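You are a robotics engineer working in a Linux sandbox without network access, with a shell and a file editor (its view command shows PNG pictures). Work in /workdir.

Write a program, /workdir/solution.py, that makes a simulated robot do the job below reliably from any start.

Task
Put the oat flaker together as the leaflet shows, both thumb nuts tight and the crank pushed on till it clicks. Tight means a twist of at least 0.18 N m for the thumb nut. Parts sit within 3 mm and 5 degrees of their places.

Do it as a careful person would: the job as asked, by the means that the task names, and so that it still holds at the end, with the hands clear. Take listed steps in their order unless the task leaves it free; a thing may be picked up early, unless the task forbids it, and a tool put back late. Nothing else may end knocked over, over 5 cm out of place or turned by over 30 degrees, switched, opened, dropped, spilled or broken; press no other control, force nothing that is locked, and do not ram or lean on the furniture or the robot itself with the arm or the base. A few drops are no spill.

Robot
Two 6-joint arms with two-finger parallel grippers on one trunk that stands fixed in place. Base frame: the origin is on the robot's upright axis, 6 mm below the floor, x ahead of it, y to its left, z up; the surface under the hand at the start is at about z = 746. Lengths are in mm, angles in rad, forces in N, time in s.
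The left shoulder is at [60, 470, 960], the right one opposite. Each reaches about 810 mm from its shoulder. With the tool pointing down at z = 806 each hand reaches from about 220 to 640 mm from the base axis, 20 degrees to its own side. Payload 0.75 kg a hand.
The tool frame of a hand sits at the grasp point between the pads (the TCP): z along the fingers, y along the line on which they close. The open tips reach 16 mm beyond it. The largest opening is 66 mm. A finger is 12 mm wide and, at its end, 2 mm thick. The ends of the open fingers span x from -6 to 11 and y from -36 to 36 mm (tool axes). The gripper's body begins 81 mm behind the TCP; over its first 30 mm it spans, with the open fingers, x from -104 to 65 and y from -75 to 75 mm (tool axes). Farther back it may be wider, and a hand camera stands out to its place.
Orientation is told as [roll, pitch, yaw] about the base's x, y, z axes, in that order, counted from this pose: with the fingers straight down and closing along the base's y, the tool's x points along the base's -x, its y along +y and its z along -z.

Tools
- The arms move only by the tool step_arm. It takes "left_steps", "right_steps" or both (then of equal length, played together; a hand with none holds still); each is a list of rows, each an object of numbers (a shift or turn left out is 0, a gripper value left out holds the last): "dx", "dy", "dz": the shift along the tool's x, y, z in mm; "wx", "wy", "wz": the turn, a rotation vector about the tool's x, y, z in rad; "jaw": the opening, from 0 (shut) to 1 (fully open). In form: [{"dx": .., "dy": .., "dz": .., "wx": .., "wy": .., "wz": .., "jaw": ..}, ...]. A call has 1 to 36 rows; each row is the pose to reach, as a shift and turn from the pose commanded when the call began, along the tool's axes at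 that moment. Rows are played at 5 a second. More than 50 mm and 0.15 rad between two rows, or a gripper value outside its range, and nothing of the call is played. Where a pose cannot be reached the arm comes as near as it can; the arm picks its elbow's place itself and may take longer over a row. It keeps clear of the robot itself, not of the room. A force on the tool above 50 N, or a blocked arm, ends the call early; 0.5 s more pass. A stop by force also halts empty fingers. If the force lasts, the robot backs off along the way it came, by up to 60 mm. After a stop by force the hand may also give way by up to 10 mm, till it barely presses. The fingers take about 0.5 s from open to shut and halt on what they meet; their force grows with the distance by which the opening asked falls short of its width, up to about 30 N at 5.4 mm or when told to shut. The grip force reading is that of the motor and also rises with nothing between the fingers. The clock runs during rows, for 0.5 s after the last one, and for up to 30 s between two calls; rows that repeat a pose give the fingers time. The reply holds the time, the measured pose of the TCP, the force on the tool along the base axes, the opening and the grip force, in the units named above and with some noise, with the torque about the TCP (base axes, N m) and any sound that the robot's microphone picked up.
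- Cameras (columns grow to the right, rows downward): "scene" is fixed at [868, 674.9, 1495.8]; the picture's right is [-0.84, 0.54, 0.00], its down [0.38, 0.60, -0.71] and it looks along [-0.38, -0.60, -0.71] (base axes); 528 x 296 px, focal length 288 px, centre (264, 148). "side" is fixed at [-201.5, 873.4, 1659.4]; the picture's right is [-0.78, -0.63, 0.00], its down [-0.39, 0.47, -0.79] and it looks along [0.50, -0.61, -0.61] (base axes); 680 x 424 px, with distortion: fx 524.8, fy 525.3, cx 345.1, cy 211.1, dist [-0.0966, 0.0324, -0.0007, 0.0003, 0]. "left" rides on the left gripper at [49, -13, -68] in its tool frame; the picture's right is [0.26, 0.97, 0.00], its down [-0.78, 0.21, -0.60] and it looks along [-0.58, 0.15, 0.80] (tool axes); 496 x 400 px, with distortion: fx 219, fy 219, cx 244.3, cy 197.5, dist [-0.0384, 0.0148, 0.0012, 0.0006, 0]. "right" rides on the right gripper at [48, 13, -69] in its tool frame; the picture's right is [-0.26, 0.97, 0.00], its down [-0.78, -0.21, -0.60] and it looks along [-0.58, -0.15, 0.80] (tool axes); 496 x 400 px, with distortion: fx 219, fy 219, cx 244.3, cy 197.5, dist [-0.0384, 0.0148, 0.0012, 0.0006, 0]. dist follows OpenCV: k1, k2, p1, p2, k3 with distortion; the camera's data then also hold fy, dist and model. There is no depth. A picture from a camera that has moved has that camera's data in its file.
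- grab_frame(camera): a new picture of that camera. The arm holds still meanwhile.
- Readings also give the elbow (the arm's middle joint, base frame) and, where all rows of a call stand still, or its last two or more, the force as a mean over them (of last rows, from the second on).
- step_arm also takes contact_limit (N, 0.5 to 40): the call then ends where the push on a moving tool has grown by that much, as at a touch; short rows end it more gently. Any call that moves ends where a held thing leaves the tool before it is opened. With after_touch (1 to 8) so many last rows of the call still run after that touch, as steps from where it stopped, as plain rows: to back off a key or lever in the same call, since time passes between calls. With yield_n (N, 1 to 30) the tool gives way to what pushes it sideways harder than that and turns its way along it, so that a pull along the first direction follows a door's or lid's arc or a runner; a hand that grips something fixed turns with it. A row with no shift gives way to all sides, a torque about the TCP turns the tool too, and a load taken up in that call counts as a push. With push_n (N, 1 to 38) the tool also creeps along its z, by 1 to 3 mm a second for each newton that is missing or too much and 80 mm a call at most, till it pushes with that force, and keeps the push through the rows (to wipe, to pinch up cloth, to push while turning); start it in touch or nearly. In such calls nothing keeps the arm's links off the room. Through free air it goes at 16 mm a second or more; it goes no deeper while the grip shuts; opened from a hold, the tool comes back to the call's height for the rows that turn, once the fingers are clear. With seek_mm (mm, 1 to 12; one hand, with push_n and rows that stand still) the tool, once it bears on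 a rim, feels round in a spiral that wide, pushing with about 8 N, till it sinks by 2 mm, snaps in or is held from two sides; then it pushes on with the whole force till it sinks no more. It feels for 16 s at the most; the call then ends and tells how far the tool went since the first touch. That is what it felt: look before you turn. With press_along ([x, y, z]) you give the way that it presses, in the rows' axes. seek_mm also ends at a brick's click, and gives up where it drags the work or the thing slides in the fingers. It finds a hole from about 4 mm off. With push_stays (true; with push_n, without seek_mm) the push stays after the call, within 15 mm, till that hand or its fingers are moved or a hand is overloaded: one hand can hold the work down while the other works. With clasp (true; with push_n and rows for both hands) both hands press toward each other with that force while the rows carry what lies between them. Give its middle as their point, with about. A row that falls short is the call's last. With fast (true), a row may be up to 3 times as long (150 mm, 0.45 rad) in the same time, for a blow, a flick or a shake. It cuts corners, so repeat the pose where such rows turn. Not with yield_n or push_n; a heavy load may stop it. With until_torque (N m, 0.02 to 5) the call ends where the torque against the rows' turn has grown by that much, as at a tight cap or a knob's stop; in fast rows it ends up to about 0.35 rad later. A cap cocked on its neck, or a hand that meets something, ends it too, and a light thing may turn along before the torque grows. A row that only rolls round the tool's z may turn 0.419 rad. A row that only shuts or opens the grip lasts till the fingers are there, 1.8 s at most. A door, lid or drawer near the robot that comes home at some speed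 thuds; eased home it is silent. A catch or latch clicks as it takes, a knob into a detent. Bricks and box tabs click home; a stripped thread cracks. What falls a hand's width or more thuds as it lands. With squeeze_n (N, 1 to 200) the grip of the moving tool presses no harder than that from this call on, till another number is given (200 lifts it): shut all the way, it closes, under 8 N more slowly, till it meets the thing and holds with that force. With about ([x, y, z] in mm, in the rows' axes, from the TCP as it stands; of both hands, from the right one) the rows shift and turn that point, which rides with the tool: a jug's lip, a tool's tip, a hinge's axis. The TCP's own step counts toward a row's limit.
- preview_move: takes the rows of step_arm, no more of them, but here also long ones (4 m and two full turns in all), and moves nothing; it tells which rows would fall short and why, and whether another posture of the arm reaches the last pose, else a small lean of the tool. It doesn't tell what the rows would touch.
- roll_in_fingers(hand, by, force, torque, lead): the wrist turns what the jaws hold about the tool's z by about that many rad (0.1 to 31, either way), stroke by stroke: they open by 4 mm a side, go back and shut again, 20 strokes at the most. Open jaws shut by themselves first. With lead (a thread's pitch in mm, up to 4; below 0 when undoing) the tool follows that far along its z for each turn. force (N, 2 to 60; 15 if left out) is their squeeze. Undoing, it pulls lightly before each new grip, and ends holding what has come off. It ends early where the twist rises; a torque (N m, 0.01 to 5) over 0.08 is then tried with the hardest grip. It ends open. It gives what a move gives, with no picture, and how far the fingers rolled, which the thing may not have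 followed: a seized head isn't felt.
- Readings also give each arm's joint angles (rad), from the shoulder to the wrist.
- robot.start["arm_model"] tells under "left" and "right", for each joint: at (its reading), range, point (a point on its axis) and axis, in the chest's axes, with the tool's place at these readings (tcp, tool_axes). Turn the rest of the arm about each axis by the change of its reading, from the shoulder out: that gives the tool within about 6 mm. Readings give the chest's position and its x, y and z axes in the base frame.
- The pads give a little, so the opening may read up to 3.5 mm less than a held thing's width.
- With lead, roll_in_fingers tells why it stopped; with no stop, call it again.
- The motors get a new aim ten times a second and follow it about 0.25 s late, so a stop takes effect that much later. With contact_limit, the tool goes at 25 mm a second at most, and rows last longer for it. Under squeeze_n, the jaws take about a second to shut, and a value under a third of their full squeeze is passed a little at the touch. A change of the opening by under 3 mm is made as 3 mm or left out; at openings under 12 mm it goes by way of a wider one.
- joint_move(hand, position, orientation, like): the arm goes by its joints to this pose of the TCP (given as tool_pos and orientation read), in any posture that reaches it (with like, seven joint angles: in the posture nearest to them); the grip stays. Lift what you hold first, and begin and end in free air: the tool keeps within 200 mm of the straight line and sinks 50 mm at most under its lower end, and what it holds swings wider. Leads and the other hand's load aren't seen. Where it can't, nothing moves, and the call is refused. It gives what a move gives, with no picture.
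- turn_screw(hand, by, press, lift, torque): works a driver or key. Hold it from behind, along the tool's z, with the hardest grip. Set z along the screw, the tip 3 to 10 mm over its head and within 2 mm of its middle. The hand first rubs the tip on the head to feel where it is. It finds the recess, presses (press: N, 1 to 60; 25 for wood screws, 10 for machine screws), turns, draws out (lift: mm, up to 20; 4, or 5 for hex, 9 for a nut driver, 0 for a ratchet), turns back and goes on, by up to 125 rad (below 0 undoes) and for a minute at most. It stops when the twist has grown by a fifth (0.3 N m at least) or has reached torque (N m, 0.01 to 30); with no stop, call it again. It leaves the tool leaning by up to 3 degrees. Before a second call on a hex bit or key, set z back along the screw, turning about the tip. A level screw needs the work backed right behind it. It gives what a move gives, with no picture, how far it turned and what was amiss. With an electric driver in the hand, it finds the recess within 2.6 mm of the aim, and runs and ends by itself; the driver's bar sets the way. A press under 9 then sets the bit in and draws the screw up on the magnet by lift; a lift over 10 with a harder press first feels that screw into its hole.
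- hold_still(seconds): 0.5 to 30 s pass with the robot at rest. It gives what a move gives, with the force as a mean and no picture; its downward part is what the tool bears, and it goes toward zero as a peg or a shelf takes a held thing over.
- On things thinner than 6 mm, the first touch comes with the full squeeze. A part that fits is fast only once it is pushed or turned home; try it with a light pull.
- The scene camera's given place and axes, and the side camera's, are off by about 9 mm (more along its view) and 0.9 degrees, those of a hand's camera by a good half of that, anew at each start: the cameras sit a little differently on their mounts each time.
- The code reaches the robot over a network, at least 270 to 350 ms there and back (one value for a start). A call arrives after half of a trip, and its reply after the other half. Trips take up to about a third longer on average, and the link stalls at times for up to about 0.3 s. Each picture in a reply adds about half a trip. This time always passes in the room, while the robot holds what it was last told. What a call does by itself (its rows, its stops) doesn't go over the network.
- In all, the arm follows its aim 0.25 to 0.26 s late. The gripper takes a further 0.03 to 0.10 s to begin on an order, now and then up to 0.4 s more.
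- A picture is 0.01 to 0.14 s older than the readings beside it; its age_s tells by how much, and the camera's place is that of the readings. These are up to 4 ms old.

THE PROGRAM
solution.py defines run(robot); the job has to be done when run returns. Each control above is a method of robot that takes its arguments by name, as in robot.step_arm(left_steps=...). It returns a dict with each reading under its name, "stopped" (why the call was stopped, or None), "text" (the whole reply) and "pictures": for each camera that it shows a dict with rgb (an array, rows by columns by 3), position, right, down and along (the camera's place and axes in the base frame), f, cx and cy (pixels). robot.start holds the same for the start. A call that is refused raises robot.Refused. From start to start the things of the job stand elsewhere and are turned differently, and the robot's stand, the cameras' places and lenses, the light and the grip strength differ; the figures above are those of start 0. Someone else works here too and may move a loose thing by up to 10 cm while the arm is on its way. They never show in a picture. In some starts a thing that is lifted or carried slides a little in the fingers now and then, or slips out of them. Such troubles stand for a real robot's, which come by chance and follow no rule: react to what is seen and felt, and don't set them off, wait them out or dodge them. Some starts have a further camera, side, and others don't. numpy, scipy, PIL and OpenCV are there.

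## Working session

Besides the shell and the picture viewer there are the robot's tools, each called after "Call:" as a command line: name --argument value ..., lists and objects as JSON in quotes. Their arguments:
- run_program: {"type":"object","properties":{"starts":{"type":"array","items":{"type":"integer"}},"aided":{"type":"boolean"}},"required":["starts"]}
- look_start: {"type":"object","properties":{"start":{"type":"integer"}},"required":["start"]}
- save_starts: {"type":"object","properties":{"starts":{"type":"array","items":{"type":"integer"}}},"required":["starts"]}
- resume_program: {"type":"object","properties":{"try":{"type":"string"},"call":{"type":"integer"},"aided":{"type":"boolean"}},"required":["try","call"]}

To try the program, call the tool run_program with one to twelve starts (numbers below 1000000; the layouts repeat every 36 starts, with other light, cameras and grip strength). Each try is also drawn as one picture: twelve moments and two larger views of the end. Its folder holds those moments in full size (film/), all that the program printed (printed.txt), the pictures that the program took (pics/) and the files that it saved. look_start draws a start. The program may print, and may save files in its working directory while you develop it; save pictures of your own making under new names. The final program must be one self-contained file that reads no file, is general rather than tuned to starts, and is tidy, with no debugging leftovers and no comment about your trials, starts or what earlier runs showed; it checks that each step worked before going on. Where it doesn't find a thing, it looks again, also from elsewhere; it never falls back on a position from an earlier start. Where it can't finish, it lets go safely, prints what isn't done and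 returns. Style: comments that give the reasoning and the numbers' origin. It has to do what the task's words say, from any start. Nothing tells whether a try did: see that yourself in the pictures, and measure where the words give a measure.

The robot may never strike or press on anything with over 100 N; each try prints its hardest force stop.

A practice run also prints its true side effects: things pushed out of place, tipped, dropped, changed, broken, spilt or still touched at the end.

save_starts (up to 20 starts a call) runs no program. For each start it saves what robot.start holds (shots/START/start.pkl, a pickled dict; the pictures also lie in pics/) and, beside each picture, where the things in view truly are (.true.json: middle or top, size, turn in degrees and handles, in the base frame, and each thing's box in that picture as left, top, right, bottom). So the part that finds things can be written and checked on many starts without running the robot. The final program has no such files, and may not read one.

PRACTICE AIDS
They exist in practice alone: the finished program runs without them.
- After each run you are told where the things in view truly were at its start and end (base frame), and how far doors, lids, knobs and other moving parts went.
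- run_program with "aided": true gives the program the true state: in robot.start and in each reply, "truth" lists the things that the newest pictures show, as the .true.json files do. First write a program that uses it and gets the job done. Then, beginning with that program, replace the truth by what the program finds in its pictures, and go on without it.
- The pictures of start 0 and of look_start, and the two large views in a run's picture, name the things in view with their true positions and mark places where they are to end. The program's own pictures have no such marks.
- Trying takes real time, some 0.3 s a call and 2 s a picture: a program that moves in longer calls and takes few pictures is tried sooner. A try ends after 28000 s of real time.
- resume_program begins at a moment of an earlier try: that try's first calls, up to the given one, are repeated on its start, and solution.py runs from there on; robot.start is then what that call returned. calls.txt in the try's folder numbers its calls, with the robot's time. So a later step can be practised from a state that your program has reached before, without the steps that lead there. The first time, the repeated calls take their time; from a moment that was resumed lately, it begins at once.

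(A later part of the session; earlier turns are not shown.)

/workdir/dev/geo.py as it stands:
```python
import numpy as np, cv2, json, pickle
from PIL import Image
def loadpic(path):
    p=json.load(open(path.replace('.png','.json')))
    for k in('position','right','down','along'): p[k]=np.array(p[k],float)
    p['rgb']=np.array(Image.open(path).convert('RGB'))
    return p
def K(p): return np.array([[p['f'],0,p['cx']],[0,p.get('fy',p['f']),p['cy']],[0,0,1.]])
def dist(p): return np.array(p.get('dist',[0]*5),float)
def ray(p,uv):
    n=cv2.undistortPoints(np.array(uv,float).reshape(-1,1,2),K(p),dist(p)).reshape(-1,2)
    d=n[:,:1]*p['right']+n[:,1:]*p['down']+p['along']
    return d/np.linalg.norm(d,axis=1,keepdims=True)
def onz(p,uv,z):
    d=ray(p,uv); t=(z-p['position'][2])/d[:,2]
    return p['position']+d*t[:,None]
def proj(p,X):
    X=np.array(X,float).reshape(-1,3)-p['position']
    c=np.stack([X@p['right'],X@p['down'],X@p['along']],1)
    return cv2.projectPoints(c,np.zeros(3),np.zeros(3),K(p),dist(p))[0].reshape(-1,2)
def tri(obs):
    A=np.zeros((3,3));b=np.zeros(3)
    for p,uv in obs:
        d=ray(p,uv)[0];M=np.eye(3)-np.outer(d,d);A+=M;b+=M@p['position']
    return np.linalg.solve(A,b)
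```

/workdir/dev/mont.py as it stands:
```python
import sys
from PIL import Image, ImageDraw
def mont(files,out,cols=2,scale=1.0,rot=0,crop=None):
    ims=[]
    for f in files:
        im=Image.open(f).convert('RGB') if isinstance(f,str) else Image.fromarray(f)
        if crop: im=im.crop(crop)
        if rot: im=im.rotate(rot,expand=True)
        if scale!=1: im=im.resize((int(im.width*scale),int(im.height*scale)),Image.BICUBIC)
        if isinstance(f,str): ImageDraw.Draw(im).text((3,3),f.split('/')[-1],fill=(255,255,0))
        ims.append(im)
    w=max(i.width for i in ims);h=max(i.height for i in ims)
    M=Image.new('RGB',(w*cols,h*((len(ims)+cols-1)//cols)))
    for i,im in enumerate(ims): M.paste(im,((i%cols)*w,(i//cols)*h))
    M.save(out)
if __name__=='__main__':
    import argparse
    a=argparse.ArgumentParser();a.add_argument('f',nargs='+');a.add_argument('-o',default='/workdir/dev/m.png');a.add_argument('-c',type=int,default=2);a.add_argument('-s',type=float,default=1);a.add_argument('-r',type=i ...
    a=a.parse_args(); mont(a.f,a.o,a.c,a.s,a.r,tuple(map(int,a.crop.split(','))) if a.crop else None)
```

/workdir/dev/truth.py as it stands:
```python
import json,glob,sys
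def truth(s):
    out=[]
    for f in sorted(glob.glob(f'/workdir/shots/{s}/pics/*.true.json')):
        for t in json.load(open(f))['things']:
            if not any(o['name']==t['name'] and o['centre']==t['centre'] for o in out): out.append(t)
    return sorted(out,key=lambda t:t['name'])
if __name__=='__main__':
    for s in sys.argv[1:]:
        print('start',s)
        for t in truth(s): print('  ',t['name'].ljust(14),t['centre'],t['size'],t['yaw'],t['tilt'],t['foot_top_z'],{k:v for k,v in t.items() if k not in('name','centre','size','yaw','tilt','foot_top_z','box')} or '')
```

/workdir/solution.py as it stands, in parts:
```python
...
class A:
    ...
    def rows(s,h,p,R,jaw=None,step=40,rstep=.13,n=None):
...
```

View /workdir/dev/m.png

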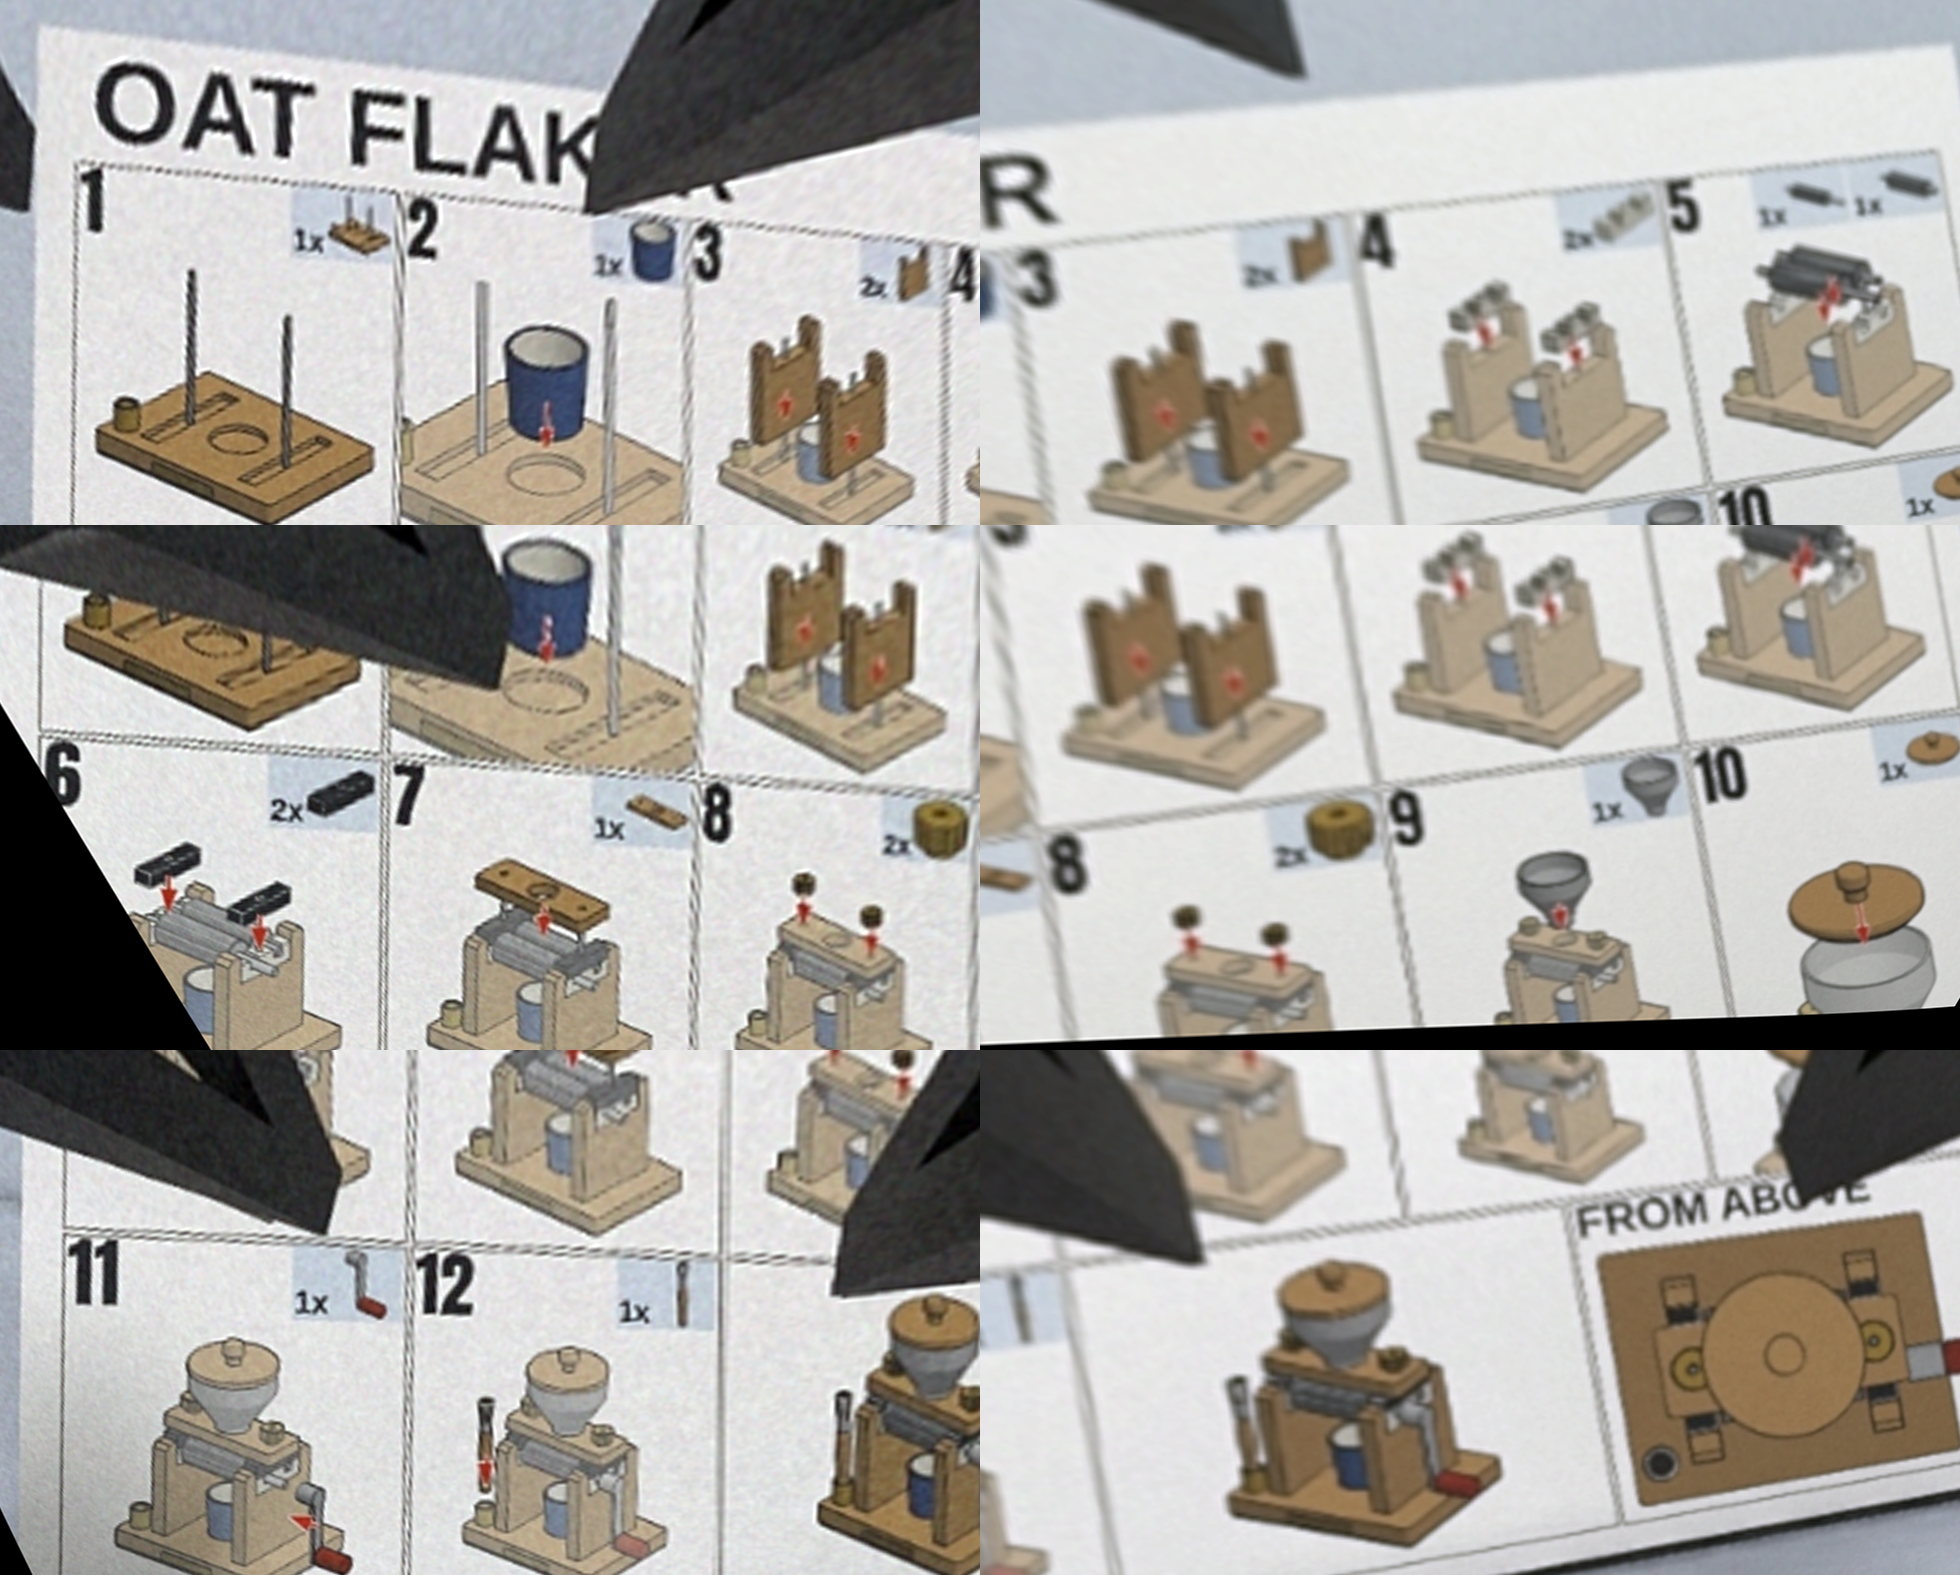

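```bash
cd /workdir; cat > dev/bases.py <<'E'
import sys; sys.path.insert(0,'dev')
from geo import *
from mont import mont
from truth import truth
from scipy.optimize import least_squares
from scipy.spatial.transform import Rotation as Rot
ims=[]
for s in range(36):
    best=[]
    T=truth(s); z0=min(t['foot_top_z'][0] for t in T if t['name']=='flaker side')-5
    for cam in ('side','scene'):
        p=loadpic(f'shots/{s}/pics/000_{cam}.png'); tt=[t for t in json.load(open(f'shots/{s}/pics/000_{cam}.true.json'))['things'] if 'box' in t]
        X=np.array([t['centre'] for t in tt]); U=np.array([[(t['box'][0]+t['box'][2])/2,(t['box'][1]+t['box'][3])/2] for t in tt])
        def mk(x):
            R=Rot.from_rotvec(x[3:]/1000).as_matrix(); q=dict(p); q['position']=p['position']+x[:3]
            for k in('right','down','along'): q[k]=R@p[k]
            return q
        x=least_squares(lambda x:np.r_[(proj(mk(x),X)-U).ravel(),x/10],np.zeros(6),loss='soft_l1').x
        q=mk(x)
        Xg,Yg=np.meshgrid(np.arange(700,250,-2.),np.arange(150,-300,-2.),indexing='ij')
        uv=proj(q,np.stack([Xg,Yg,Xg*0+z0+18],-1)).reshape(*Xg.shape,2).astype(np.float32)
        im=cv2.remap(p['rgb'],uv[...,0],uv[...,1],cv2.INTER_CUBIC)
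        f=im.astype(float); m=((f[...,0]>1.35*f[...,2])&(f[...,0]>f[...,1]*1.05)&(f[...,0]>70)).astype(np.uint8)
        m=cv2.morphologyEx(m,cv2.MORPH_CLOSE,np.ones((5,5)))
        n,lab,st,c=cv2.connectedComponentsWithStats(m)
        if n>1:
            i=1+np.argmax(st[1:,4]); r=cv2.minAreaRect(np.argwhere(lab==i)[:,::-1].astype(np.float32))
            best.append((st[i,4],im,r))
    a,im,r=max(best,key=lambda b:b[0])
    x,y=700-2*r[0][1],150-2*r[0][0]
    print(s,a*4,round(x),round(y),np.round(np.array(r[1])*2),round(-((r[2]+45)%90-45)),'dL',round(np.hypot(x-60,y-470)),'dR',round(np.hypot(x-60,y+470)),'z',z0)
    im=im.copy(); cv2.putText(im,str(s),(2,12),0,.4,(255,255,0)); ims.append(im)
mont(ims,'dev/m.png',9,.7)
E
python3 dev/bases.py
```

```text
0 28172 565 8 [144. 201.] 6 dL 684 dR 696 z 746.0
1 29768 524 14 [150. 205.] 8 dL 651 dR 671 z 733.0
2 22932 432 -133 [197. 141.] -9 dL 708 dR 502 z 739.0
3 28256 499 -112 [147. 199.] 1 dL 729 dR 567 z 730.0
4 29976 484 -147 [210. 150.] -7 dL 749 dR 533 z 734.0
5 30800 483 -40 [206. 155.] -3 dL 662 dR 603 z 743.0
6 25672 556 -113 [193. 139.] -3 dL 765 dR 612 z 747.0
7 31112 480 14 [156. 207.] 4 dL 620 dR 641 z 737.0
8 30600 531 25 [147. 217.] 10 dL 648 dR 683 z 745.0
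9 29632 501 -15 [152. 204.] 6 dL 655 dR 634 z 744.0
10 27012 484 6 [144. 192.] 14 dL 629 dR 637 z 733.0
11 28000 484 36 [144. 205.] 9 dL 606 dR 660 z 749.0
12 30136 495 50 [152. 216.] 9 dL 605 dR 678 z 748.0
13 29860 457 -43 [206. 150.] -3 dL 649 dR 583 z 731.0
14 26024 399 -117 [198. 144.] -2 dL 678 dR 489 z 730.0
15 28580 478 -73 [237. 145.] -3 dL 685 dR 576 z 748.0
16 28296 514 -67 [202. 144.] 0 dL 703 dR 607 z 748.0
17 31708 483 41 [155. 217.] 10 dL 603 dR 664 z 733.0
18 32864 493 -18 [222. 155.] -1 dL 652 dR 626 z 748.0
19 28520 497 -17 [151. 196.] 15 dL 654 dR 630 z 735.0
20 28060 480 61 [151. 205.] 12 dL 586 dR 677 z 737.0
21 26756 568 13 [145. 196.] 7 dL 684 dR 701 z 733.0
22 31360 448 -182 [217. 151.] -13 dL 759 dR 483 z 737.0
23 26448 471 -64 [141. 191.] 4 dL 673 dR 578 z 731.0
24 30084 448 -150 [212. 153.] -4 dL 731 dR 503 z 731.0
25 20440 558 -99 [138. 198.] 2 dL 756 dR 621 z 749.0
26 30876 496 -83 [203. 156.] -4 dL 705 dR 583 z 731.0
27 33164 453 -145 [232. 155.] -8 dL 730 dR 510 z 735.0
28 29288 479 10 [150. 211.] 2 dL 622 dR 637 z 737.0
29 32856 433 -124 [256. 153.] -6 dL 701 dR 508 z 733.0
30 29204 531 15 [152. 201.] 7 dL 655 dR 676 z 736.0
31 31128 484 -148 [207. 154.] -10 dL 749 dR 532 z 737.0
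32 28484 432 -190 [206. 146.] -11 dL 758 dR 465 z 745.0
33 23988 457 0 [137. 189.] 12 dL 615 dR 616 z 742.0
34 27020 487 8 [144. 196.] 5 dL 629 dR 641 z 735.0
35 28836 486 -43 [148. 198.] 0 dL 667 dR 603 z 735.0
```

```bash
cd /workdir; cat > dev/lib1.py <<'E'
import numpy as np, pickle, math, time
from scipy.spatial.transform import Rotation as Rot
R0=np.diag([-1.,1,-1])
def rpy(o): return Rot.from_euler('xyz',o).as_matrix()@R0
def to_rpy(R): return Rot.from_matrix(R@R0).as_euler('xyz')
def Rx(a): c,s=math.cos(a),math.sin(a); return np.array([[1,0,0],[0,c,-s],[0,s,c]])
def Ry(a): c,s=math.cos(a),math.sin(a); return np.array([[c,0,s],[0,1,0],[-s,0,c]])
def Rz(a): c,s=math.cos(a),math.sin(a); return np.array([[c,-s,0],[s,c,0],[0,0,1]])
SH={'left':np.array([60.,470,960]),'right':np.array([60.,-470,960])}
UP=np.array([59.55,0,300]); FORE=300.; HAND=199.7
TA=np.array([[0,0,1.],[0,1,0],[-1,0,0]])
# q: az, shoulder, elbow, roll, pitch, roll (signs as for the right arm)
def fk(h,q,full=False):
    A=Rz(q[0]); B=A@Ry(q[1]); e=SH[h]+B@UP; F=A@Ry(q[1]+q[2]-math.pi/2); w=e+F[:,0]*FORE
    G=F@Rx(q[3]); H=G@Ry(q[4])@Rx(q[5]); p=w+H[:,0]*HAND
    if full:
        ax=np.array([A[:,2],A[:,1],A[:,1],F[:,0],G[:,1],H[:,0]]); pt=np.array([SH[h],SH[h],e,w,w,w])
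        return p,H@TA,ax,pt
    return p,H@TA
def jac(h,q):
    p,R,ax,pt=fk(h,q,True); return np.vstack([np.cross(ax,p-pt).T,ax.T])
def ik(h,p,R,near=None):
    w=np.array(p)-HAND*R[:,2]-SH[h]; az=math.atan2(w[1],w[0]); r=math.hypot(w[0],w[1]); d=np.linalg.norm(w); L=np.linalg.norm(UP); off=math.atan2(UP[0],UP[2])
    c=(d*d-L*L-FORE*FORE)/(2*L*FORE)
    if abs(c)>1: return None
    b=math.acos(c); q2=math.atan2(r,w[2])-math.atan2(FORE*math.sin(b),L+FORE*c)-off; q3=b+off
    M=(Rz(az)@Ry(q2+q3-math.pi/2)).T@R@TA.T
    q5=math.acos(np.clip(M[0,0],-1,1)); q4=math.atan2(M[1,0],-M[2,0]); q6=math.atan2(M[0,1],M[0,2])
    s=[np.array([az,q2,q3,q4,q5,q6]),np.array([az,q2,q3,q4-math.copysign(math.pi,q4),-q5,q6-math.copysign(math.pi,q6)])]
    if near is None: return s[0]
    return min(s,key=lambda x:np.abs(x-near).sum())
def qread(h,r):
    j=np.array(r[h+'_joint angles']); s=-1 if h=='left' else 1
    return np.array([s*j[0],j[1],j[3],s*j[4],j[5],s*j[6]])
def look_R(h,along,down_hint):
    s=1 if h=='left' else -1
    a=np.array([-.58,.15*s,.8]); a/=np.linalg.norm(a); d=np.array([-.78,.21*s,-.6]); d-=a*(a@d); d/=np.linalg.norm(d)
    A_=np.array(along,float); A_/=np.linalg.norm(A_); D=np.array(down_hint,float); D-=A_*(A_@D); D/=np.linalg.norm(D)
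    return np.stack([np.cross(D,A_),D,A_],1)@np.stack([np.cross(d,a),d,a],1).T
class A:
    def __init__(s,robot):
        s.r=robot; s.last=robot.start; s.log=[]; s.cmd={h:(np.array(robot.start[h+'_tool_pos']),rpy([0,0,0])) for h in SH}; s.tag=''
    def note(s,r,kind,h):
        s.last=r; s.log.append(dict(kind=kind,h=h,tag=s.tag,cmd=s.cmd[h],r={k:v for k,v in r.items() if k not in('pictures',)}))
        return r
    def save(s): pickle.dump(s.log,open('log.pkl','wb'))
    def pose(s,h): return np.array(s.last[h+'_tool_pos']),rpy(s.last[h+'_orientation'])
    def jm(s,h,p,R):
        r=s.r.joint_move(hand=h,position=[float(x) for x in p],orientation=[float(x) for x in to_rpy(R)]); s.cmd[h]=(np.array(p,float),R); return s.note(r,'jm',h)
    def play(s,h,poses,jaw=None,**kw):
        p0,Rc=s.cmd[h]; rows=[]
        for p,R in poses:
            r=dict(zip(['dx','dy','dz','wx','wy','wz'],map(float,[*(Rc.T@(np.array(p,float)-p0)),*Rot.from_matrix(Rc.T@R).as_rotvec()])))
            if jaw is not None: r['jaw']=jaw
            rows.append(r)
        r=s.r.step_arm(**{h+'_steps':rows},**kw); s.cmd[h]=(np.array(poses[-1][0],float),poses[-1][1])
        if r['stopped'] or 'out of reach' in r['text']: print('STOP',r['stopped'],[l for l in r['text'].split('\n') if 'reach' in l])
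        return s.note(r,'step',h)
    def go(s,h,p,R,jaw=None,step=40,rstep=.13,hold=0,**kw):
        p0,Rc=s.cmd[h]; d=np.array(p,float)-p0; w=Rot.from_matrix(Rc.T@R).as_rotvec()
        n=max(1,math.ceil(np.linalg.norm(d)/step),math.ceil(np.linalg.norm(w)/rstep))
        return s.play(h,[(p0+d*min(1,i/n),Rc@Rot.from_rotvec(w*min(1,i/n)).as_matrix()) for i in range(1,n+1+hold)],jaw,**kw)
    def goq(s,h,q,jaw=None,step=35,rstep=.12,hold=0,**kw):
        q0=ik(h,*s.cmd[h],near=qread(h,s.last)); n=1
        while True:
            P=[fk(h,q0+(q-q0)*i/n) for i in range(n+1)]
            if all(np.linalg.norm(a[0]-b[0])<step and Rot.from_matrix(a[1].T@b[1]).magnitude()<rstep for a,b in zip(P,P[1:])): break
            n+=1
        P=P[1:]+[P[-1]]*hold
        for i in range(0,len(P),36): r=s.play(h,P[i:i+36],jaw,**kw)
        return r
    def hold(s,h,t): return s.note(s.r.hold_still(seconds=t),'hold',h)
    def pic(s,c):
        r=s.r.grab_frame(camera=c); p=r['pictures'][c]
        s.log.append(dict(kind='pic',h=c,tag=s.tag,pic=p,r={k:v for k,v in s.last.items() if k!='pictures'},truth=r.get('truth')))
        return p
E
cat > dev/ex3.py <<'E'
def run(robot):
    a=A(robot); rng=np.random.default_rng(0)
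    for h,sg in (('left',1),('right',-1)):
        p=np.array([480,sg*170.,960]); R=rpy([0,-.6,-sg*.3])
        a.tag='jm'; r=a.jm(h,p,R); print(r['text'])
        for t in (.5,1,3,10): a.tag='hold'; r=a.hold(h,t)
        q0=ik(h,p,R)
        if h=='left':
          for j in range(6):
            a.tag=f'j{j}'
            for d in [.06,.055,.05,.045,.04,.03,.02,.01,0,-.002,-.004,-.006,-.01,-.02,-.015,-.01,0,.01,.02,0]:
                q=q0.copy(); q[j]+=d; a.goq(h,q)
        a.tag='rand'
        for i in range(25):
            q=q0+rng.uniform(-1,1,6)*[.25,.2,.2,.5,.4,.6]; 
            if fk(h,q)[0][2]<960: continue
            a.goq(h,q); a.hold(h,2)
        a.tag='back'; a.goq(h,q0); a.jm(h,p,R)
        a.goq(h,ik(h,[330,sg*330,1000],rpy([0,0,0])))
    a.save()
E
cat dev/lib1.py dev/ex3.py > solution.py
```

```text
(no output)
```

Call:
run_program --starts '[0,1]'

```text
start 0: the program ran to its end; ended at 301 s after 182 calls; force stops 0; side effects: none; picture: runs/006_start0/film.png
truly, at the start (base frame, mm): flaker side middle [587.0, 387.0, 806.0], turned -81.0 degrees; bearing block middle [622.0, 467.0, 756.0], turned 112.0 degrees; bearing clamp middle [402.0, 349.0, 759.0], turned -142.0 degrees; flaker side middle [596.0, 330.0, 806.0], turned -81.0 degrees; bearing block middle [625.0, 205.0, 760.0], turned -81.0 degrees; bearing clamp middle [487.0, 240.0, 759.0], turned 84.0 degrees; flake cup middle [479.0, 360.0, 776.0], turned -81.0 degrees; top plate middle [415.0, 216.0, 758.0], turned -81.0 degrees; flaker brush middle [486.0, 296.0, 806.0], turned -81.0 degrees; short roller middle [459.0, -298.0, 772.0], turned 178.0 degrees; long roller middle [530.0, -312.0, 772.0], turned 178.0 degrees; hopper middle [659.0,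 -281.0, 792.0], turned -92.0 degrees; hopper lid middle [633.0, -408.0, 769.0], turned 147.0 degrees; thumb nut middle [354.0, 437.0, 755.0], turned 75.0 degrees; thumb nut middle [450.0, 458.0, 755.0], turned 7.0 degrees; crank middle [484.0, -432.0, 761.0], turned -2.0 degrees
truly, at the end (base frame, mm): flaker side middle [587.0, 387.0, 806.0], turned -81.0 degrees; bearing block middle [622.0, 467.0, 756.0], turned 112.0 degrees; bearing clamp middle [402.0, 349.0, 759.0], turned -142.0 degrees; flaker side middle [596.0, 330.0, 806.0], turned -81.0 degrees; bearing block middle [625.0, 205.0, 760.0], turned -81.0 degrees; bearing clamp middle [487.0, 240.0, 759.0], turned 84.0 degrees; flake cup middle [479.0, 360.0, 776.0], turned -81.0 degrees; top plate middle [415.0, 216.0, 758.0], turned -81.0 degrees; flaker brush middle [486.0, 296.0, 806.0], turned -81.0 degrees; short roller middle [459.0, -298.0, 772.0], turned 178.0 degrees; long roller middle [530.0, -312.0, 772.0], turned 178.0 degrees; hopper middle [659.0, -281.0, 792.0], turned -92.0 degrees; hopper lid middle [633.0, -408.0, 769.0], turned 147.0 degrees; thumb nut middle [354.0, 437.0, 755.0], turned 75.0 degrees; thumb nut middle [450.0, 458.0, 755.0], turned 7.0 degrees; crank middle [484.0, -432.0, 761.0], turned -2.0 degrees
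time_s: 2.1
left_tool_pos: [477.4, 169.2, 955.3]
left_orientation: [-0.002, -0.581, -0.297]
left_ft_force: [0.3, -1.9, 3.5]
left_moment: [-0.07, 0.17, 0.19]
left_gripper_width: 66.0
left_grasp_force: 0.0
left_joint angles: [0.71, 0.257, 0.0, 1.698, -0.358, 0.675, 0.634]
left_elbow: [162.1, 383.1, 1235.1]
right_tool_pos: [322.9, -143.6, 998.6]
right_orientation: [-0.016, 0.011, 0.003]
right_ft_force: [2.8, 3.3, 1.6]
right_moment: [-0.16, -0.01, -0.01]
right_gripper_width: 66.0
right_grasp_force: 0.1
right_joint angles: [0.894, 0.227, 0.0, 1.48, 0.0, 1.454, 0.888]
right_elbow: [138.9, -371.9, 1239.1]
chest position: [0.1, 0.1, 960.1]
chest axes: [[1.0, 0.0, 0.0], [0.0, 1.0, 0.0], [0.0, 0.0, 1.0]]
time_s: 207.5
left_tool_pos: [329.4, 329.6, 993.9]
left_orientation: [0.012, 0.019, -0.002]
left_ft_force: [5.3, -3.3, 0.6]
left_moment: [0.05, -0.1, 0.08]
left_gripper_width: 66.0
left_grasp_force: 0.0
left_joint angles: [0.482, -0.141, 0.0, 1.953, -0.002, 1.353, 0.48]
left_elbow: [75.0, 462.0, 1264.9]
right_tool_pos: [476.8, -168.9, 954.6]
right_orientation: [0.002, -0.585, 0.298]
right_ft_force: [-0.5, 1.4, 3.3]
right_moment: [0.0, 0.11, -0.16]
right_gripper_width: 66.0
right_grasp_force: 0.0
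right_joint angles: [0.71, 0.257, 0.0, 1.703, -0.361, 0.668, 0.637]
right_elbow: [161.0, -383.0, 1234.9]
chest position: [0.1, 0.1, 960.1]
chest axes: [[1.0, 0.0, 0.0], [0.0, 1.0, 0.0], [0.0, 0.0, 1.0]]

start 1: the program ran to its end; ended at 299 s after 182 calls; force stops 0; side effects: none; picture: runs/006_start1/film.png
truly, at the start (base frame, mm): flaker side middle [536.0, 425.0, 793.0], turned -82.0 degrees; bearing block middle [590.0, 306.0, 747.0], turned 164.0 degrees; bearing clamp middle [456.0, 161.0, 741.0], turned -95.0 degrees; flaker side middle [544.0, 368.0, 793.0], turned -82.0 degrees; bearing block middle [639.0, 354.0, 743.0], turned -170.0 degrees; bearing clamp middle [413.0, 262.0, 745.0], turned 15.0 degrees; flake cup middle [428.0, 420.0, 763.0], turned -123.0 degrees; top plate middle [358.0, 252.0, 744.0], turned -82.0 degrees; flaker brush middle [432.0, 334.0, 794.0], turned -82.0 degrees; short roller middle [411.0, -304.0, 759.0], turned -173.0 degrees; long roller middle [484.0, -307.0, 759.0], turned -173.0 degrees; hopper middle [609.0, -256.0, 779.0], turned -83.0 degrees; hopper lid middle [643.0, -393.0, 756.0], turned 148.0 degrees; thumb nut middle [512.0, 273.0, 746.0], turned -76.0 degrees; thumb nut middle [283.0, 288.0, 742.0], turned -63.0 degrees; crank middle [456.0, -436.0, 748.0], turned 7.0 degrees
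truly, at the end (base frame, mm): flaker side middle [536.0, 425.0, 793.0], turned -82.0 degrees; bearing block middle [590.0, 306.0, 747.0], turned 164.0 degrees; bearing clamp middle [456.0, 161.0, 741.0], turned -95.0 degrees; flaker side middle [544.0, 368.0, 793.0], turned -82.0 degrees; bearing block middle [639.0, 354.0, 743.0], turned -170.0 degrees; bearing clamp middle [413.0, 262.0, 745.0], turned 15.0 degrees; flake cup middle [428.0, 420.0, 763.0], turned -123.0 degrees; top plate middle [358.0, 252.0, 744.0], turned -82.0 degrees; flaker brush middle [432.0, 334.0, 794.0], turned -82.0 degrees; short roller middle [411.0, -304.0, 759.0], turned -173.0 degrees; long roller middle [484.0, -307.0, 759.0], turned -173.0 degrees; hopper middle [609.0, -256.0, 779.0], turned -83.0 degrees; hopper lid middle [643.0, -393.0, 756.0], turned 148.0 degrees; thumb nut middle [512.0, 273.0, 746.0], turned -76.0 degrees; thumb nut middle [283.0, 288.0, 742.0], turned -63.0 degrees; crank middle [456.0, -436.0, 748.0], turned 7.0 degrees
time_s: 1.8
left_tool_pos: [477.1, 168.5, 955.1]
left_orientation: [-0.004, -0.585, -0.297]
left_ft_force: [-0.2, -0.7, 4.1]
left_moment: [-0.07, 0.14, 0.19]
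left_gripper_width: 66.0
left_grasp_force: 0.1
left_joint angles: [0.71, 0.257, 0.0, 1.7, -0.358, 0.67, 0.635]
left_elbow: [162.1, 383.0, 1235.1]
right_tool_pos: [327.0, -132.8, 1054.6]
right_orientation: [-0.018, 0.012, 0.007]
right_ft_force: [-0.9, -0.3, 0.8]
right_moment: [-0.13, 0.06, -0.01]
right_gripper_width: 66.0
right_grasp_force: 0.1
right_joint angles: [0.902, 0.262, 0.0, 1.241, 0.0, 1.66, 0.894]
right_elbow: [143.8, -364.0, 1234.2]
chest position: [-0.1, -0.0, 960.0]
chest axes: [[1.0, 0.0, 0.0], [0.0, 1.0, 0.0], [0.0, 0.0, 1.0]]
time_s: 206.1
left_tool_pos: [330.6, 330.1, 993.5]
left_orientation: [0.009, 0.017, 0.0]
left_ft_force: [6.3, -5.0, 1.9]
left_moment: [0.03, -0.11, 0.13]
left_gripper_width: 66.0
left_grasp_force: 0.1
left_joint angles: [0.478, -0.14, 0.0, 1.953, 0.0, 1.347, 0.476]
left_elbow: [74.8, 461.9, 1265.1]
right_tool_pos: [477.8, -169.2, 954.4]
right_orientation: [-0.004, -0.585, 0.293]
right_ft_force: [1.5, 2.0, 3.4]
right_moment: [0.02, 0.12, -0.2]
right_gripper_width: 66.0
right_grasp_force: 0.0
right_joint angles: [0.712, 0.26, 0.0, 1.698, -0.372, 0.675, 0.651]
right_elbow: [162.0, -382.0, 1235.0]
chest position: [-0.1, -0.0, 960.0]
chest axes: [[1.0, 0.0, 0.0], [0.0, 1.0, 0.0], [0.0, 0.0, 1.0]]
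```

```bash
cd /workdir; ls runs; ls runs/*start1
```

```text
002_start1
004_start0
005_start0
006_start0
006_start1
runs/002_start1:
pics

runs/006_start1:
calls.txt
film
film.png
log.pkl
pics
printed.txt
solution.py
```

```bash
cd /workdir; python3 - <<'E'
import sys; sys.path.insert(0,'dev')
from lib1 import *
np.set_printoptions(precision=1,suppress=True,linewidth=200)
L=pickle.load(open('runs/006_start0/log.pkl','rb'))
for e in L[:152]:
    h=e['h']; r=e['r']; qr=qread(h,r); p=np.array(r[h+'_tool_pos']); R=rpy(r[h+'_orientation'])
    qi=ik(h,p,R,qr); qc=ik(h,*e['cmd'],qr)
    tau=jac(h,qr).T@np.r_[np.array(r[h+'_ft_force'])/1000,r[h+'_moment']]
    if e['tag']=='j0' and e is L[5]: q0=None
    if e['tag'] in('jm','hold'): q0=qc
    if e['tag'][0]=='j' and e['tag']!='jm':
        j=int(e['tag'][1]); print(e['tag'],'cmd %5.1f ik %5.1f read %5.1f tau %5.2f'%((qc-q0)[j]*1e3,(qi-q0)[j]*1e3,(qr-q0)[j]*1e3,tau[j]), (qi-qc)*1e3 if j==1 else '')
    else: print(e['tag'],e['kind'],'q-cmd',(qi-qc)*1e3,'ik-read',(qi-qr)*1e3,'tau',tau*10, 'dp',p-e['cmd'][0])
E
```

```text
jm jm q-cmd [ -2.4   7.4  -1.7 -14.3  10.5   5.5] ik-read [ 0.8  0.7  0.2 -1.5 -0.2  0.8] tau [ -5.1 -17.2 -16.5  -2.   -5.1  -2.2] dp [-2.6 -0.8 -4.7]
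hold hold q-cmd [ -2.4   6.7   0.2 -13.3   7.2   6.1] ik-read [ 0.8 -0.1  2.1 -0.5 -3.5  1.4] tau [ -5.3 -16.4 -15.5  -1.8  -4.6  -1.8] dp [-2.6 -0.9 -4.7]
hold hold q-cmd [ -2.4   6.7   0.2 -13.3   7.2   6.1] ik-read [ 0.8 -0.1  2.1 -0.5 -3.5  1.4] tau [ -2.4 -21.1 -18.2  -0.8  -4.7  -1.9] dp [-2.6 -0.9 -4.7]
hold hold q-cmd [ -2.4   6.7   0.2 -13.3   7.2   6.1] ik-read [ 0.8 -0.1  2.1 -0.5 -3.5  1.4] tau [  1.7 -22.1 -21.    0.5  -5.7  -1.7] dp [-2.6 -0.9 -4.7]
hold hold q-cmd [ -3.3   7.2  -0.6 -10.2   8.9   3. ] ik-read [-0.1  0.4  1.4  2.6 -1.8 -1.7] tau [ -4.7 -20.4 -18.3  -1.2  -5.   -1.8] dp [-2.6 -0.9 -4.7]Traceback (most recent call last):
  File "<stdin>", line 12, in <module>
TypeError: unsupported operand type(s) for -: 'float' and 'NoneType'
```

```bash
cd /workdir; python3 - <<'E'
import sys; sys.path.insert(0,'dev')
from lib1 import *
np.set_printoptions(precision=1,suppress=True,linewidth=200)
L=pickle.load(open('runs/006_start0/log.pkl','rb'))
q0=ik('left',*L[0]['cmd'])
out={}
for e in L[5:146]:
    h=e['h']; r=e['r']; qr=qread(h,r); p=np.array(r[h+'_tool_pos']); R=rpy(r[h+'_orientation'])
    qi=ik(h,p,R,qr); qc=ik(h,*e['cmd'],qr)
    tau=jac(h,qr).T@np.r_[np.array(r[h+'_ft_force'])/1000,r[h+'_moment']]
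    if e['tag'][0]=='j' and e['tag']!='jm':
        j=int(e['tag'][1]); out.setdefault(j,[]).append([(qc-q0)[j]*1e3,(qi-q0)[j]*1e3,(qr-q0)[j]*1e3,tau[j]*10])
    else: print(e['tag'],e['kind'],'q-cmd',(qi-qc)*1e3,'ik-read',(qi-qr)*1e3,'tau',tau*10, 'dp',p-e['cmd'][0])
for j,v in out.items(): print(j); print(np.array(v).T)
E
```

```text
rand step q-cmd [-7.1 26.3 20.2 12.6 -3.  -8.5] ik-read [ 0.6 -0.6  0.5  1.  -1.1 -1.9] tau [-7.4 25.7 19.5 -1.8  4.2 -0.7] dp [ -2.4  -0.1 -21.3]
rand hold q-cmd [-3.6 26.  17.4  0.   2.3 -2.3] ik-read [ 0.  -0.8  1.8  0.4 -2.8 -0.7] tau [-1.9 24.7 21.7  0.8  5.7 -0.3] dp [ -2.8  -0.2 -20.4]
rand step q-cmd [-1.9 24.5  3.8 -5.5 -5.8 10.8] ik-read [-1.  -0.8  1.6  0.9 -1.9 -2.1] tau [ -0.2  -1.8 -27.9   0.6 -18.5   0.6] dp [ -0.5  -1.7 -11.6]
rand hold q-cmd [-1.8 24.3  5.  -5.8 -4.6 10.8] ik-read [-0.9  0.9 -1.2  0.6 -0.7 -2.1] tau [ -1.8   1.6 -27.5  -0.6 -19.3   0.2] dp [ -1.   -1.4 -12. ]
rand step q-cmd [ 1.4  0.3 33.6  1.  -3.9 -3.4] ik-read [ 0.5 -0.5  1.9 -1.  -2.1  0.5] tau [ 0.4  8.8 32.8  0.3 20.2 -0.3] dp [ -4.    5.4 -13.4]
rand hold q-cmd [ 1.5  2.5 31.1 -1.6 -4.6 -1.6] ik-read [ 0.5 -1.2  1.4 -1.5 -2.7  0.3] tau [-1.9  6.2 31.9 -0.1 20.2 -0. ] dp [ -3.7   4.6 -13.5]
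rand step q-cmd [-3.3 16.9  8.1 -7.9  3.8  4.4] ik-read [ 0.2 -0.3  2.1  1.3 -0.6 -2. ] tau [ -7.1  -6.5 -24.3   2.4 -13.1   0.4] dp [ -1.8  -1.5 -13.6]
rand hold q-cmd [-3.  16.6  8.9 -6.8  1.2  5.6] ik-read [ 0.4 -0.7  0.8  0.5 -2.2 -0.8] tau [-10.4  -8.8 -23.6   1.6 -12.4   0.2] dp [ -1.6  -1.6 -13.4]
rand step q-cmd [  3.4  27.   13.1   8.2   0.4 -16.5] ik-read [-0.3 -0.6  0.7 -0.7 -2.5  0.6] tau [-3.9 17.1 -4.4 -0.8 -6.7 -0.7] dp [  1.2   2.2 -20.5]
rand hold q-cmd [  2.3  27.2  13.2  11.7   3.1 -17. ] ik-read [-1.4 -0.5  0.8  2.7 -0.8 -4.9] tau [-1.4 20.9  1.3 -0.5 -4.3 -0.2] dp [  1.    2.3 -20.7]
rand step q-cmd [ 5.6 24.9  8.3 -2.6 -1.9  6.4] ik-read [ 0.8  1.2  0.4 -0.5 -2.1 -1.8] tau [ -1.8   5.1 -26.1   3.4 -14.6   0.8] dp [  2.7   1.  -17.2]
rand hold q-cmd [ 5.4 25.2  7.9  0.7  0.7 -3.6] ik-read [ 0.7  1.5 -0.1  0.8 -0.5 -1.9] tau [ -1.4  10.  -17.6   1.9 -11.4   0.2] dp [  2.9   1.4 -17.3]
rand step q-cmd [-5.1  5.3 26.1  5.2 -0.1 -9.4] ik-read [-0.6  0.9  2.3  2.3 -2.8 -1.7] tau [-1.2 11.  31.2 -3.4 14.4 -0.6] dp [ -3.5   0.  -14.8]
rand hold q-cmd [-5.3  5.6 24.8  2.9  1.9 -8.2] ik-read [-0.8  1.2  1.   2.1 -0.8 -2.5] tau [ 0.3  2.5 25.4 -2.5 12.9 -0.5] dp [ -3.6  -0.1 -14.7]
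rand step q-cmd [-6.4  2.7 19.1 13.6 -5.2 -5.1] ik-read [-1.1  0.2 -0.1  3.7 -0.  -2.9] tau [ -1.8 -16.5 -14.    2.   -5.1   1.6] dp [-2.9 -0.3 -8.6]
rand hold q-cmd [-6.5  2.1 20.3 10.9 -3.1 -6.6] ik-read [-1.3 -0.4  1.   2.1 -0.9 -4.4] tau [ -4.2 -11.   -5.7   1.   -1.4   1.7] dp [-3.6 -0.3 -9.1]
rand step q-cmd [-2.   0.9 12.  -7.3 -6.6  9.2] ik-read [ 0.7 -0.1  0.   1.5  1.3 -0.9] tau [ -7.3 -19.1 -16.1   0.8  -4.5   0.7] dp [-3.  -1.1 -4.8]
rand hold q-cmd [-2.2  0.8 15.4 -5.  -7.8  6.5] ik-read [ 0.6 -0.2 -0.6  0.8  0.2 -1.6] tau [ -3.7 -12.8 -14.    1.5  -4.7   0.5] dp [-3.5 -0.6 -5.7]
rand step q-cmd [ 2.3  2.1 30.9 -5.3  2.6 -8.9] ik-read [ 0.7  1.2  0.1 -0.8  0.2  1.1] tau [11.3  3.  29.2 -4.9 18.  -2.1] dp [ -5.4   6.6 -14.1]
rand hold q-cmd [  2.1   1.8  32.    0.   -3.8 -11.8] ik-read [ 0.5  1.   1.2  0.6 -0.1 -1.7] tau [ 5.8 -3.1 16.8 -3.7 11.6 -2. ] dp [ -5.    5.8 -13.6]
back step q-cmd [-8.9 29.5  7.9  9.2 -2.6 -1.9] ik-read [ 0.3  0.7  0.8  0.1 -1.3  0.4] tau [ -9.1   5.  -26.    2.2 -17.7   1.5] dp [ -3.5  -1.8 -17.5]
0
[[ 60.   55.   50.   45.   40.   30.   20.   10.    0.   -2.   -4.   -6.  -10.  -20.  -15.  -10.    0.   10.   20.    0. ]
 [ 59.7  58.7  54.3  47.9  43.6  35.8  25.4  14.4   5.5   2.1  -1.7  -4.1  -7.1 -15.  -15.4 -14.7  -2.8   4.8  13.4   2.8]
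 [ 58.8  57.8  55.8  46.8  43.8  34.8  24.8  13.8   4.8   3.8  -2.2  -3.2  -7.2 -16.2 -16.2 -14.2  -3.2   4.8  13.8   3.8]
 [  0.4   6.3   6.7   5.5   8.4   3.4   4.    0.2  -0.2   8.3   6.3   5.1   3.4   4.8  -3.5   1.1  -0.   -0.7  -2.6   7.1]]
1
[[ 60.   55.   50.   45.   40.   30.   20.   10.   -0.   -2.   -4.   -6.  -10.  -20.  -15.  -10.   -0.   10.   20.   -0. ]
 [ 58.4  62.6  62.   60.9  60.9  60.2  50.2  39.9  27.3  27.   24.1  23.9  20.7  11.1   7.8   7.8   7.9  16.5  27.2  28.1]
 [ 58.8  61.8  61.8  61.8  61.8  60.8  49.8  39.8  27.8  27.8  25.8  23.8  21.8   9.8   7.8   7.8   7.8  16.8  27.8  27.8]
 [-15.5   6.3   2.8  12.3   9.8  23.2  25.2  18.4  23.6  22.6  14.2  23.2  30.   19.5  11.3   4.1  -6.6  -1.6  -0.7  17.6]]
2
[[ 60.   55.   50.   45.   40.   30.   20.   10.    0.   -2.   -4.   -6.  -10.  -20.  -15.  -10.    0.   10.   20.    0. ]
 [ 61.6  63.5  63.9  62.2  54.8  46.   38.6  29.5  19.8  13.6  14.4  13.5  12.    0.7  -0.4   0.2   5.   13.9  29.1  24.8]
 [ 61.1  63.1  65.1  61.1  56.1  47.1  40.1  30.1  19.1  14.1  14.1  14.1  12.1   0.1   0.1   0.1   5.1  12.1  28.1  24.1]
 [-26.9 -24.7  16.8  20.6  -1.   22.9  20.1  23.3  21.6  28.   12.2  13.7  15.9  20.   12.4 -11.1 -22.  -18.9 -20.8  17.9]]
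3
[[ 60.   55.   50.   45.   40.   30.   20.   10.    0.   -2.   -4.   -6.  -10.  -20.  -15.  -10.    0.   10.   20.    0. ]
 [ 56.6  61.1  59.3  53.6  55.3  35.4  25.6  20.7   0.2  -0.5  -0.5   2.1   2.1  -7.1  -6.7 -11.4 -11.5   4.5  11.8  11.6]
 [ 58.2  60.2  60.2  51.2  51.2  34.2  25.2  18.2   1.2   1.2   1.2   1.2   1.2  -7.8  -9.8 -10.8 -10.8   1.2  11.2   9.2]
 [ -2.3  -2.2  -0.3  -0.4   0.4  -1.7   1.1  -0.9  -2.6  -2.1  -0.7  -1.1   0.2   1.8   1.1  -3.2  -3.6  -1.9  -1.5   1. ]]
4
[[ 60.   55.   50.   45.   40.   30.   20.   10.   -0.   -2.   -4.   -6.  -10.  -20.  -15.  -10.   -0.   10.   20.   -0. ]
 [ 54.6  58.8  55.4  41.4  39.5  37.7  17.   10.9   3.4   0.6   0.6  -7.2  -6.6 -15.6 -17.5 -11.2  -3.8   2.7  11.    5.4]
 [ 56.7  59.7  56.7  42.7  40.7  38.7  19.7  10.7   3.7   2.7   2.7  -4.3  -4.3 -15.3 -16.3 -10.3  -3.3   3.7  12.7   7.7]
 [  1.3   6.2   8.   -1.2   0.9   5.7  -8.2   1.2  -0.1   0.9  -0.5  -7.2  -5.1  -6.  -10.8 -12.8 -12.9 -15.5 -15.   -0.1]]
5
[[ 60.   55.   50.   45.   40.   30.   20.   10.   -0.   -2.   -4.   -6.  -10.  -20.  -15.  -10.   -0.   10.   20.   -0. ]
 [ 40.7  38.1  39.6  38.3  38.1  26.   15.9   8.6  -1.5  -1.5  -7.5  -8.3  -8.3 -19.8 -19.8 -19.8  -8.6   5.4  10.7   9.1]
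 [ 41.7  41.7  41.7  39.7  39.7  29.7  18.7  11.7   1.7   1.7  -5.3  -9.3  -9.3 -19.3 -19.3 -19.3  -9.3   6.7  11.7   8.7]
 [ -1.7  -1.5  -1.    1.1   1.5   0.3   0.8   0.6   0.5   0.7   0.7   0.3   0.2   0.5   0.1   0.2  -1.6  -0.5  -0.1   0.4]]
```

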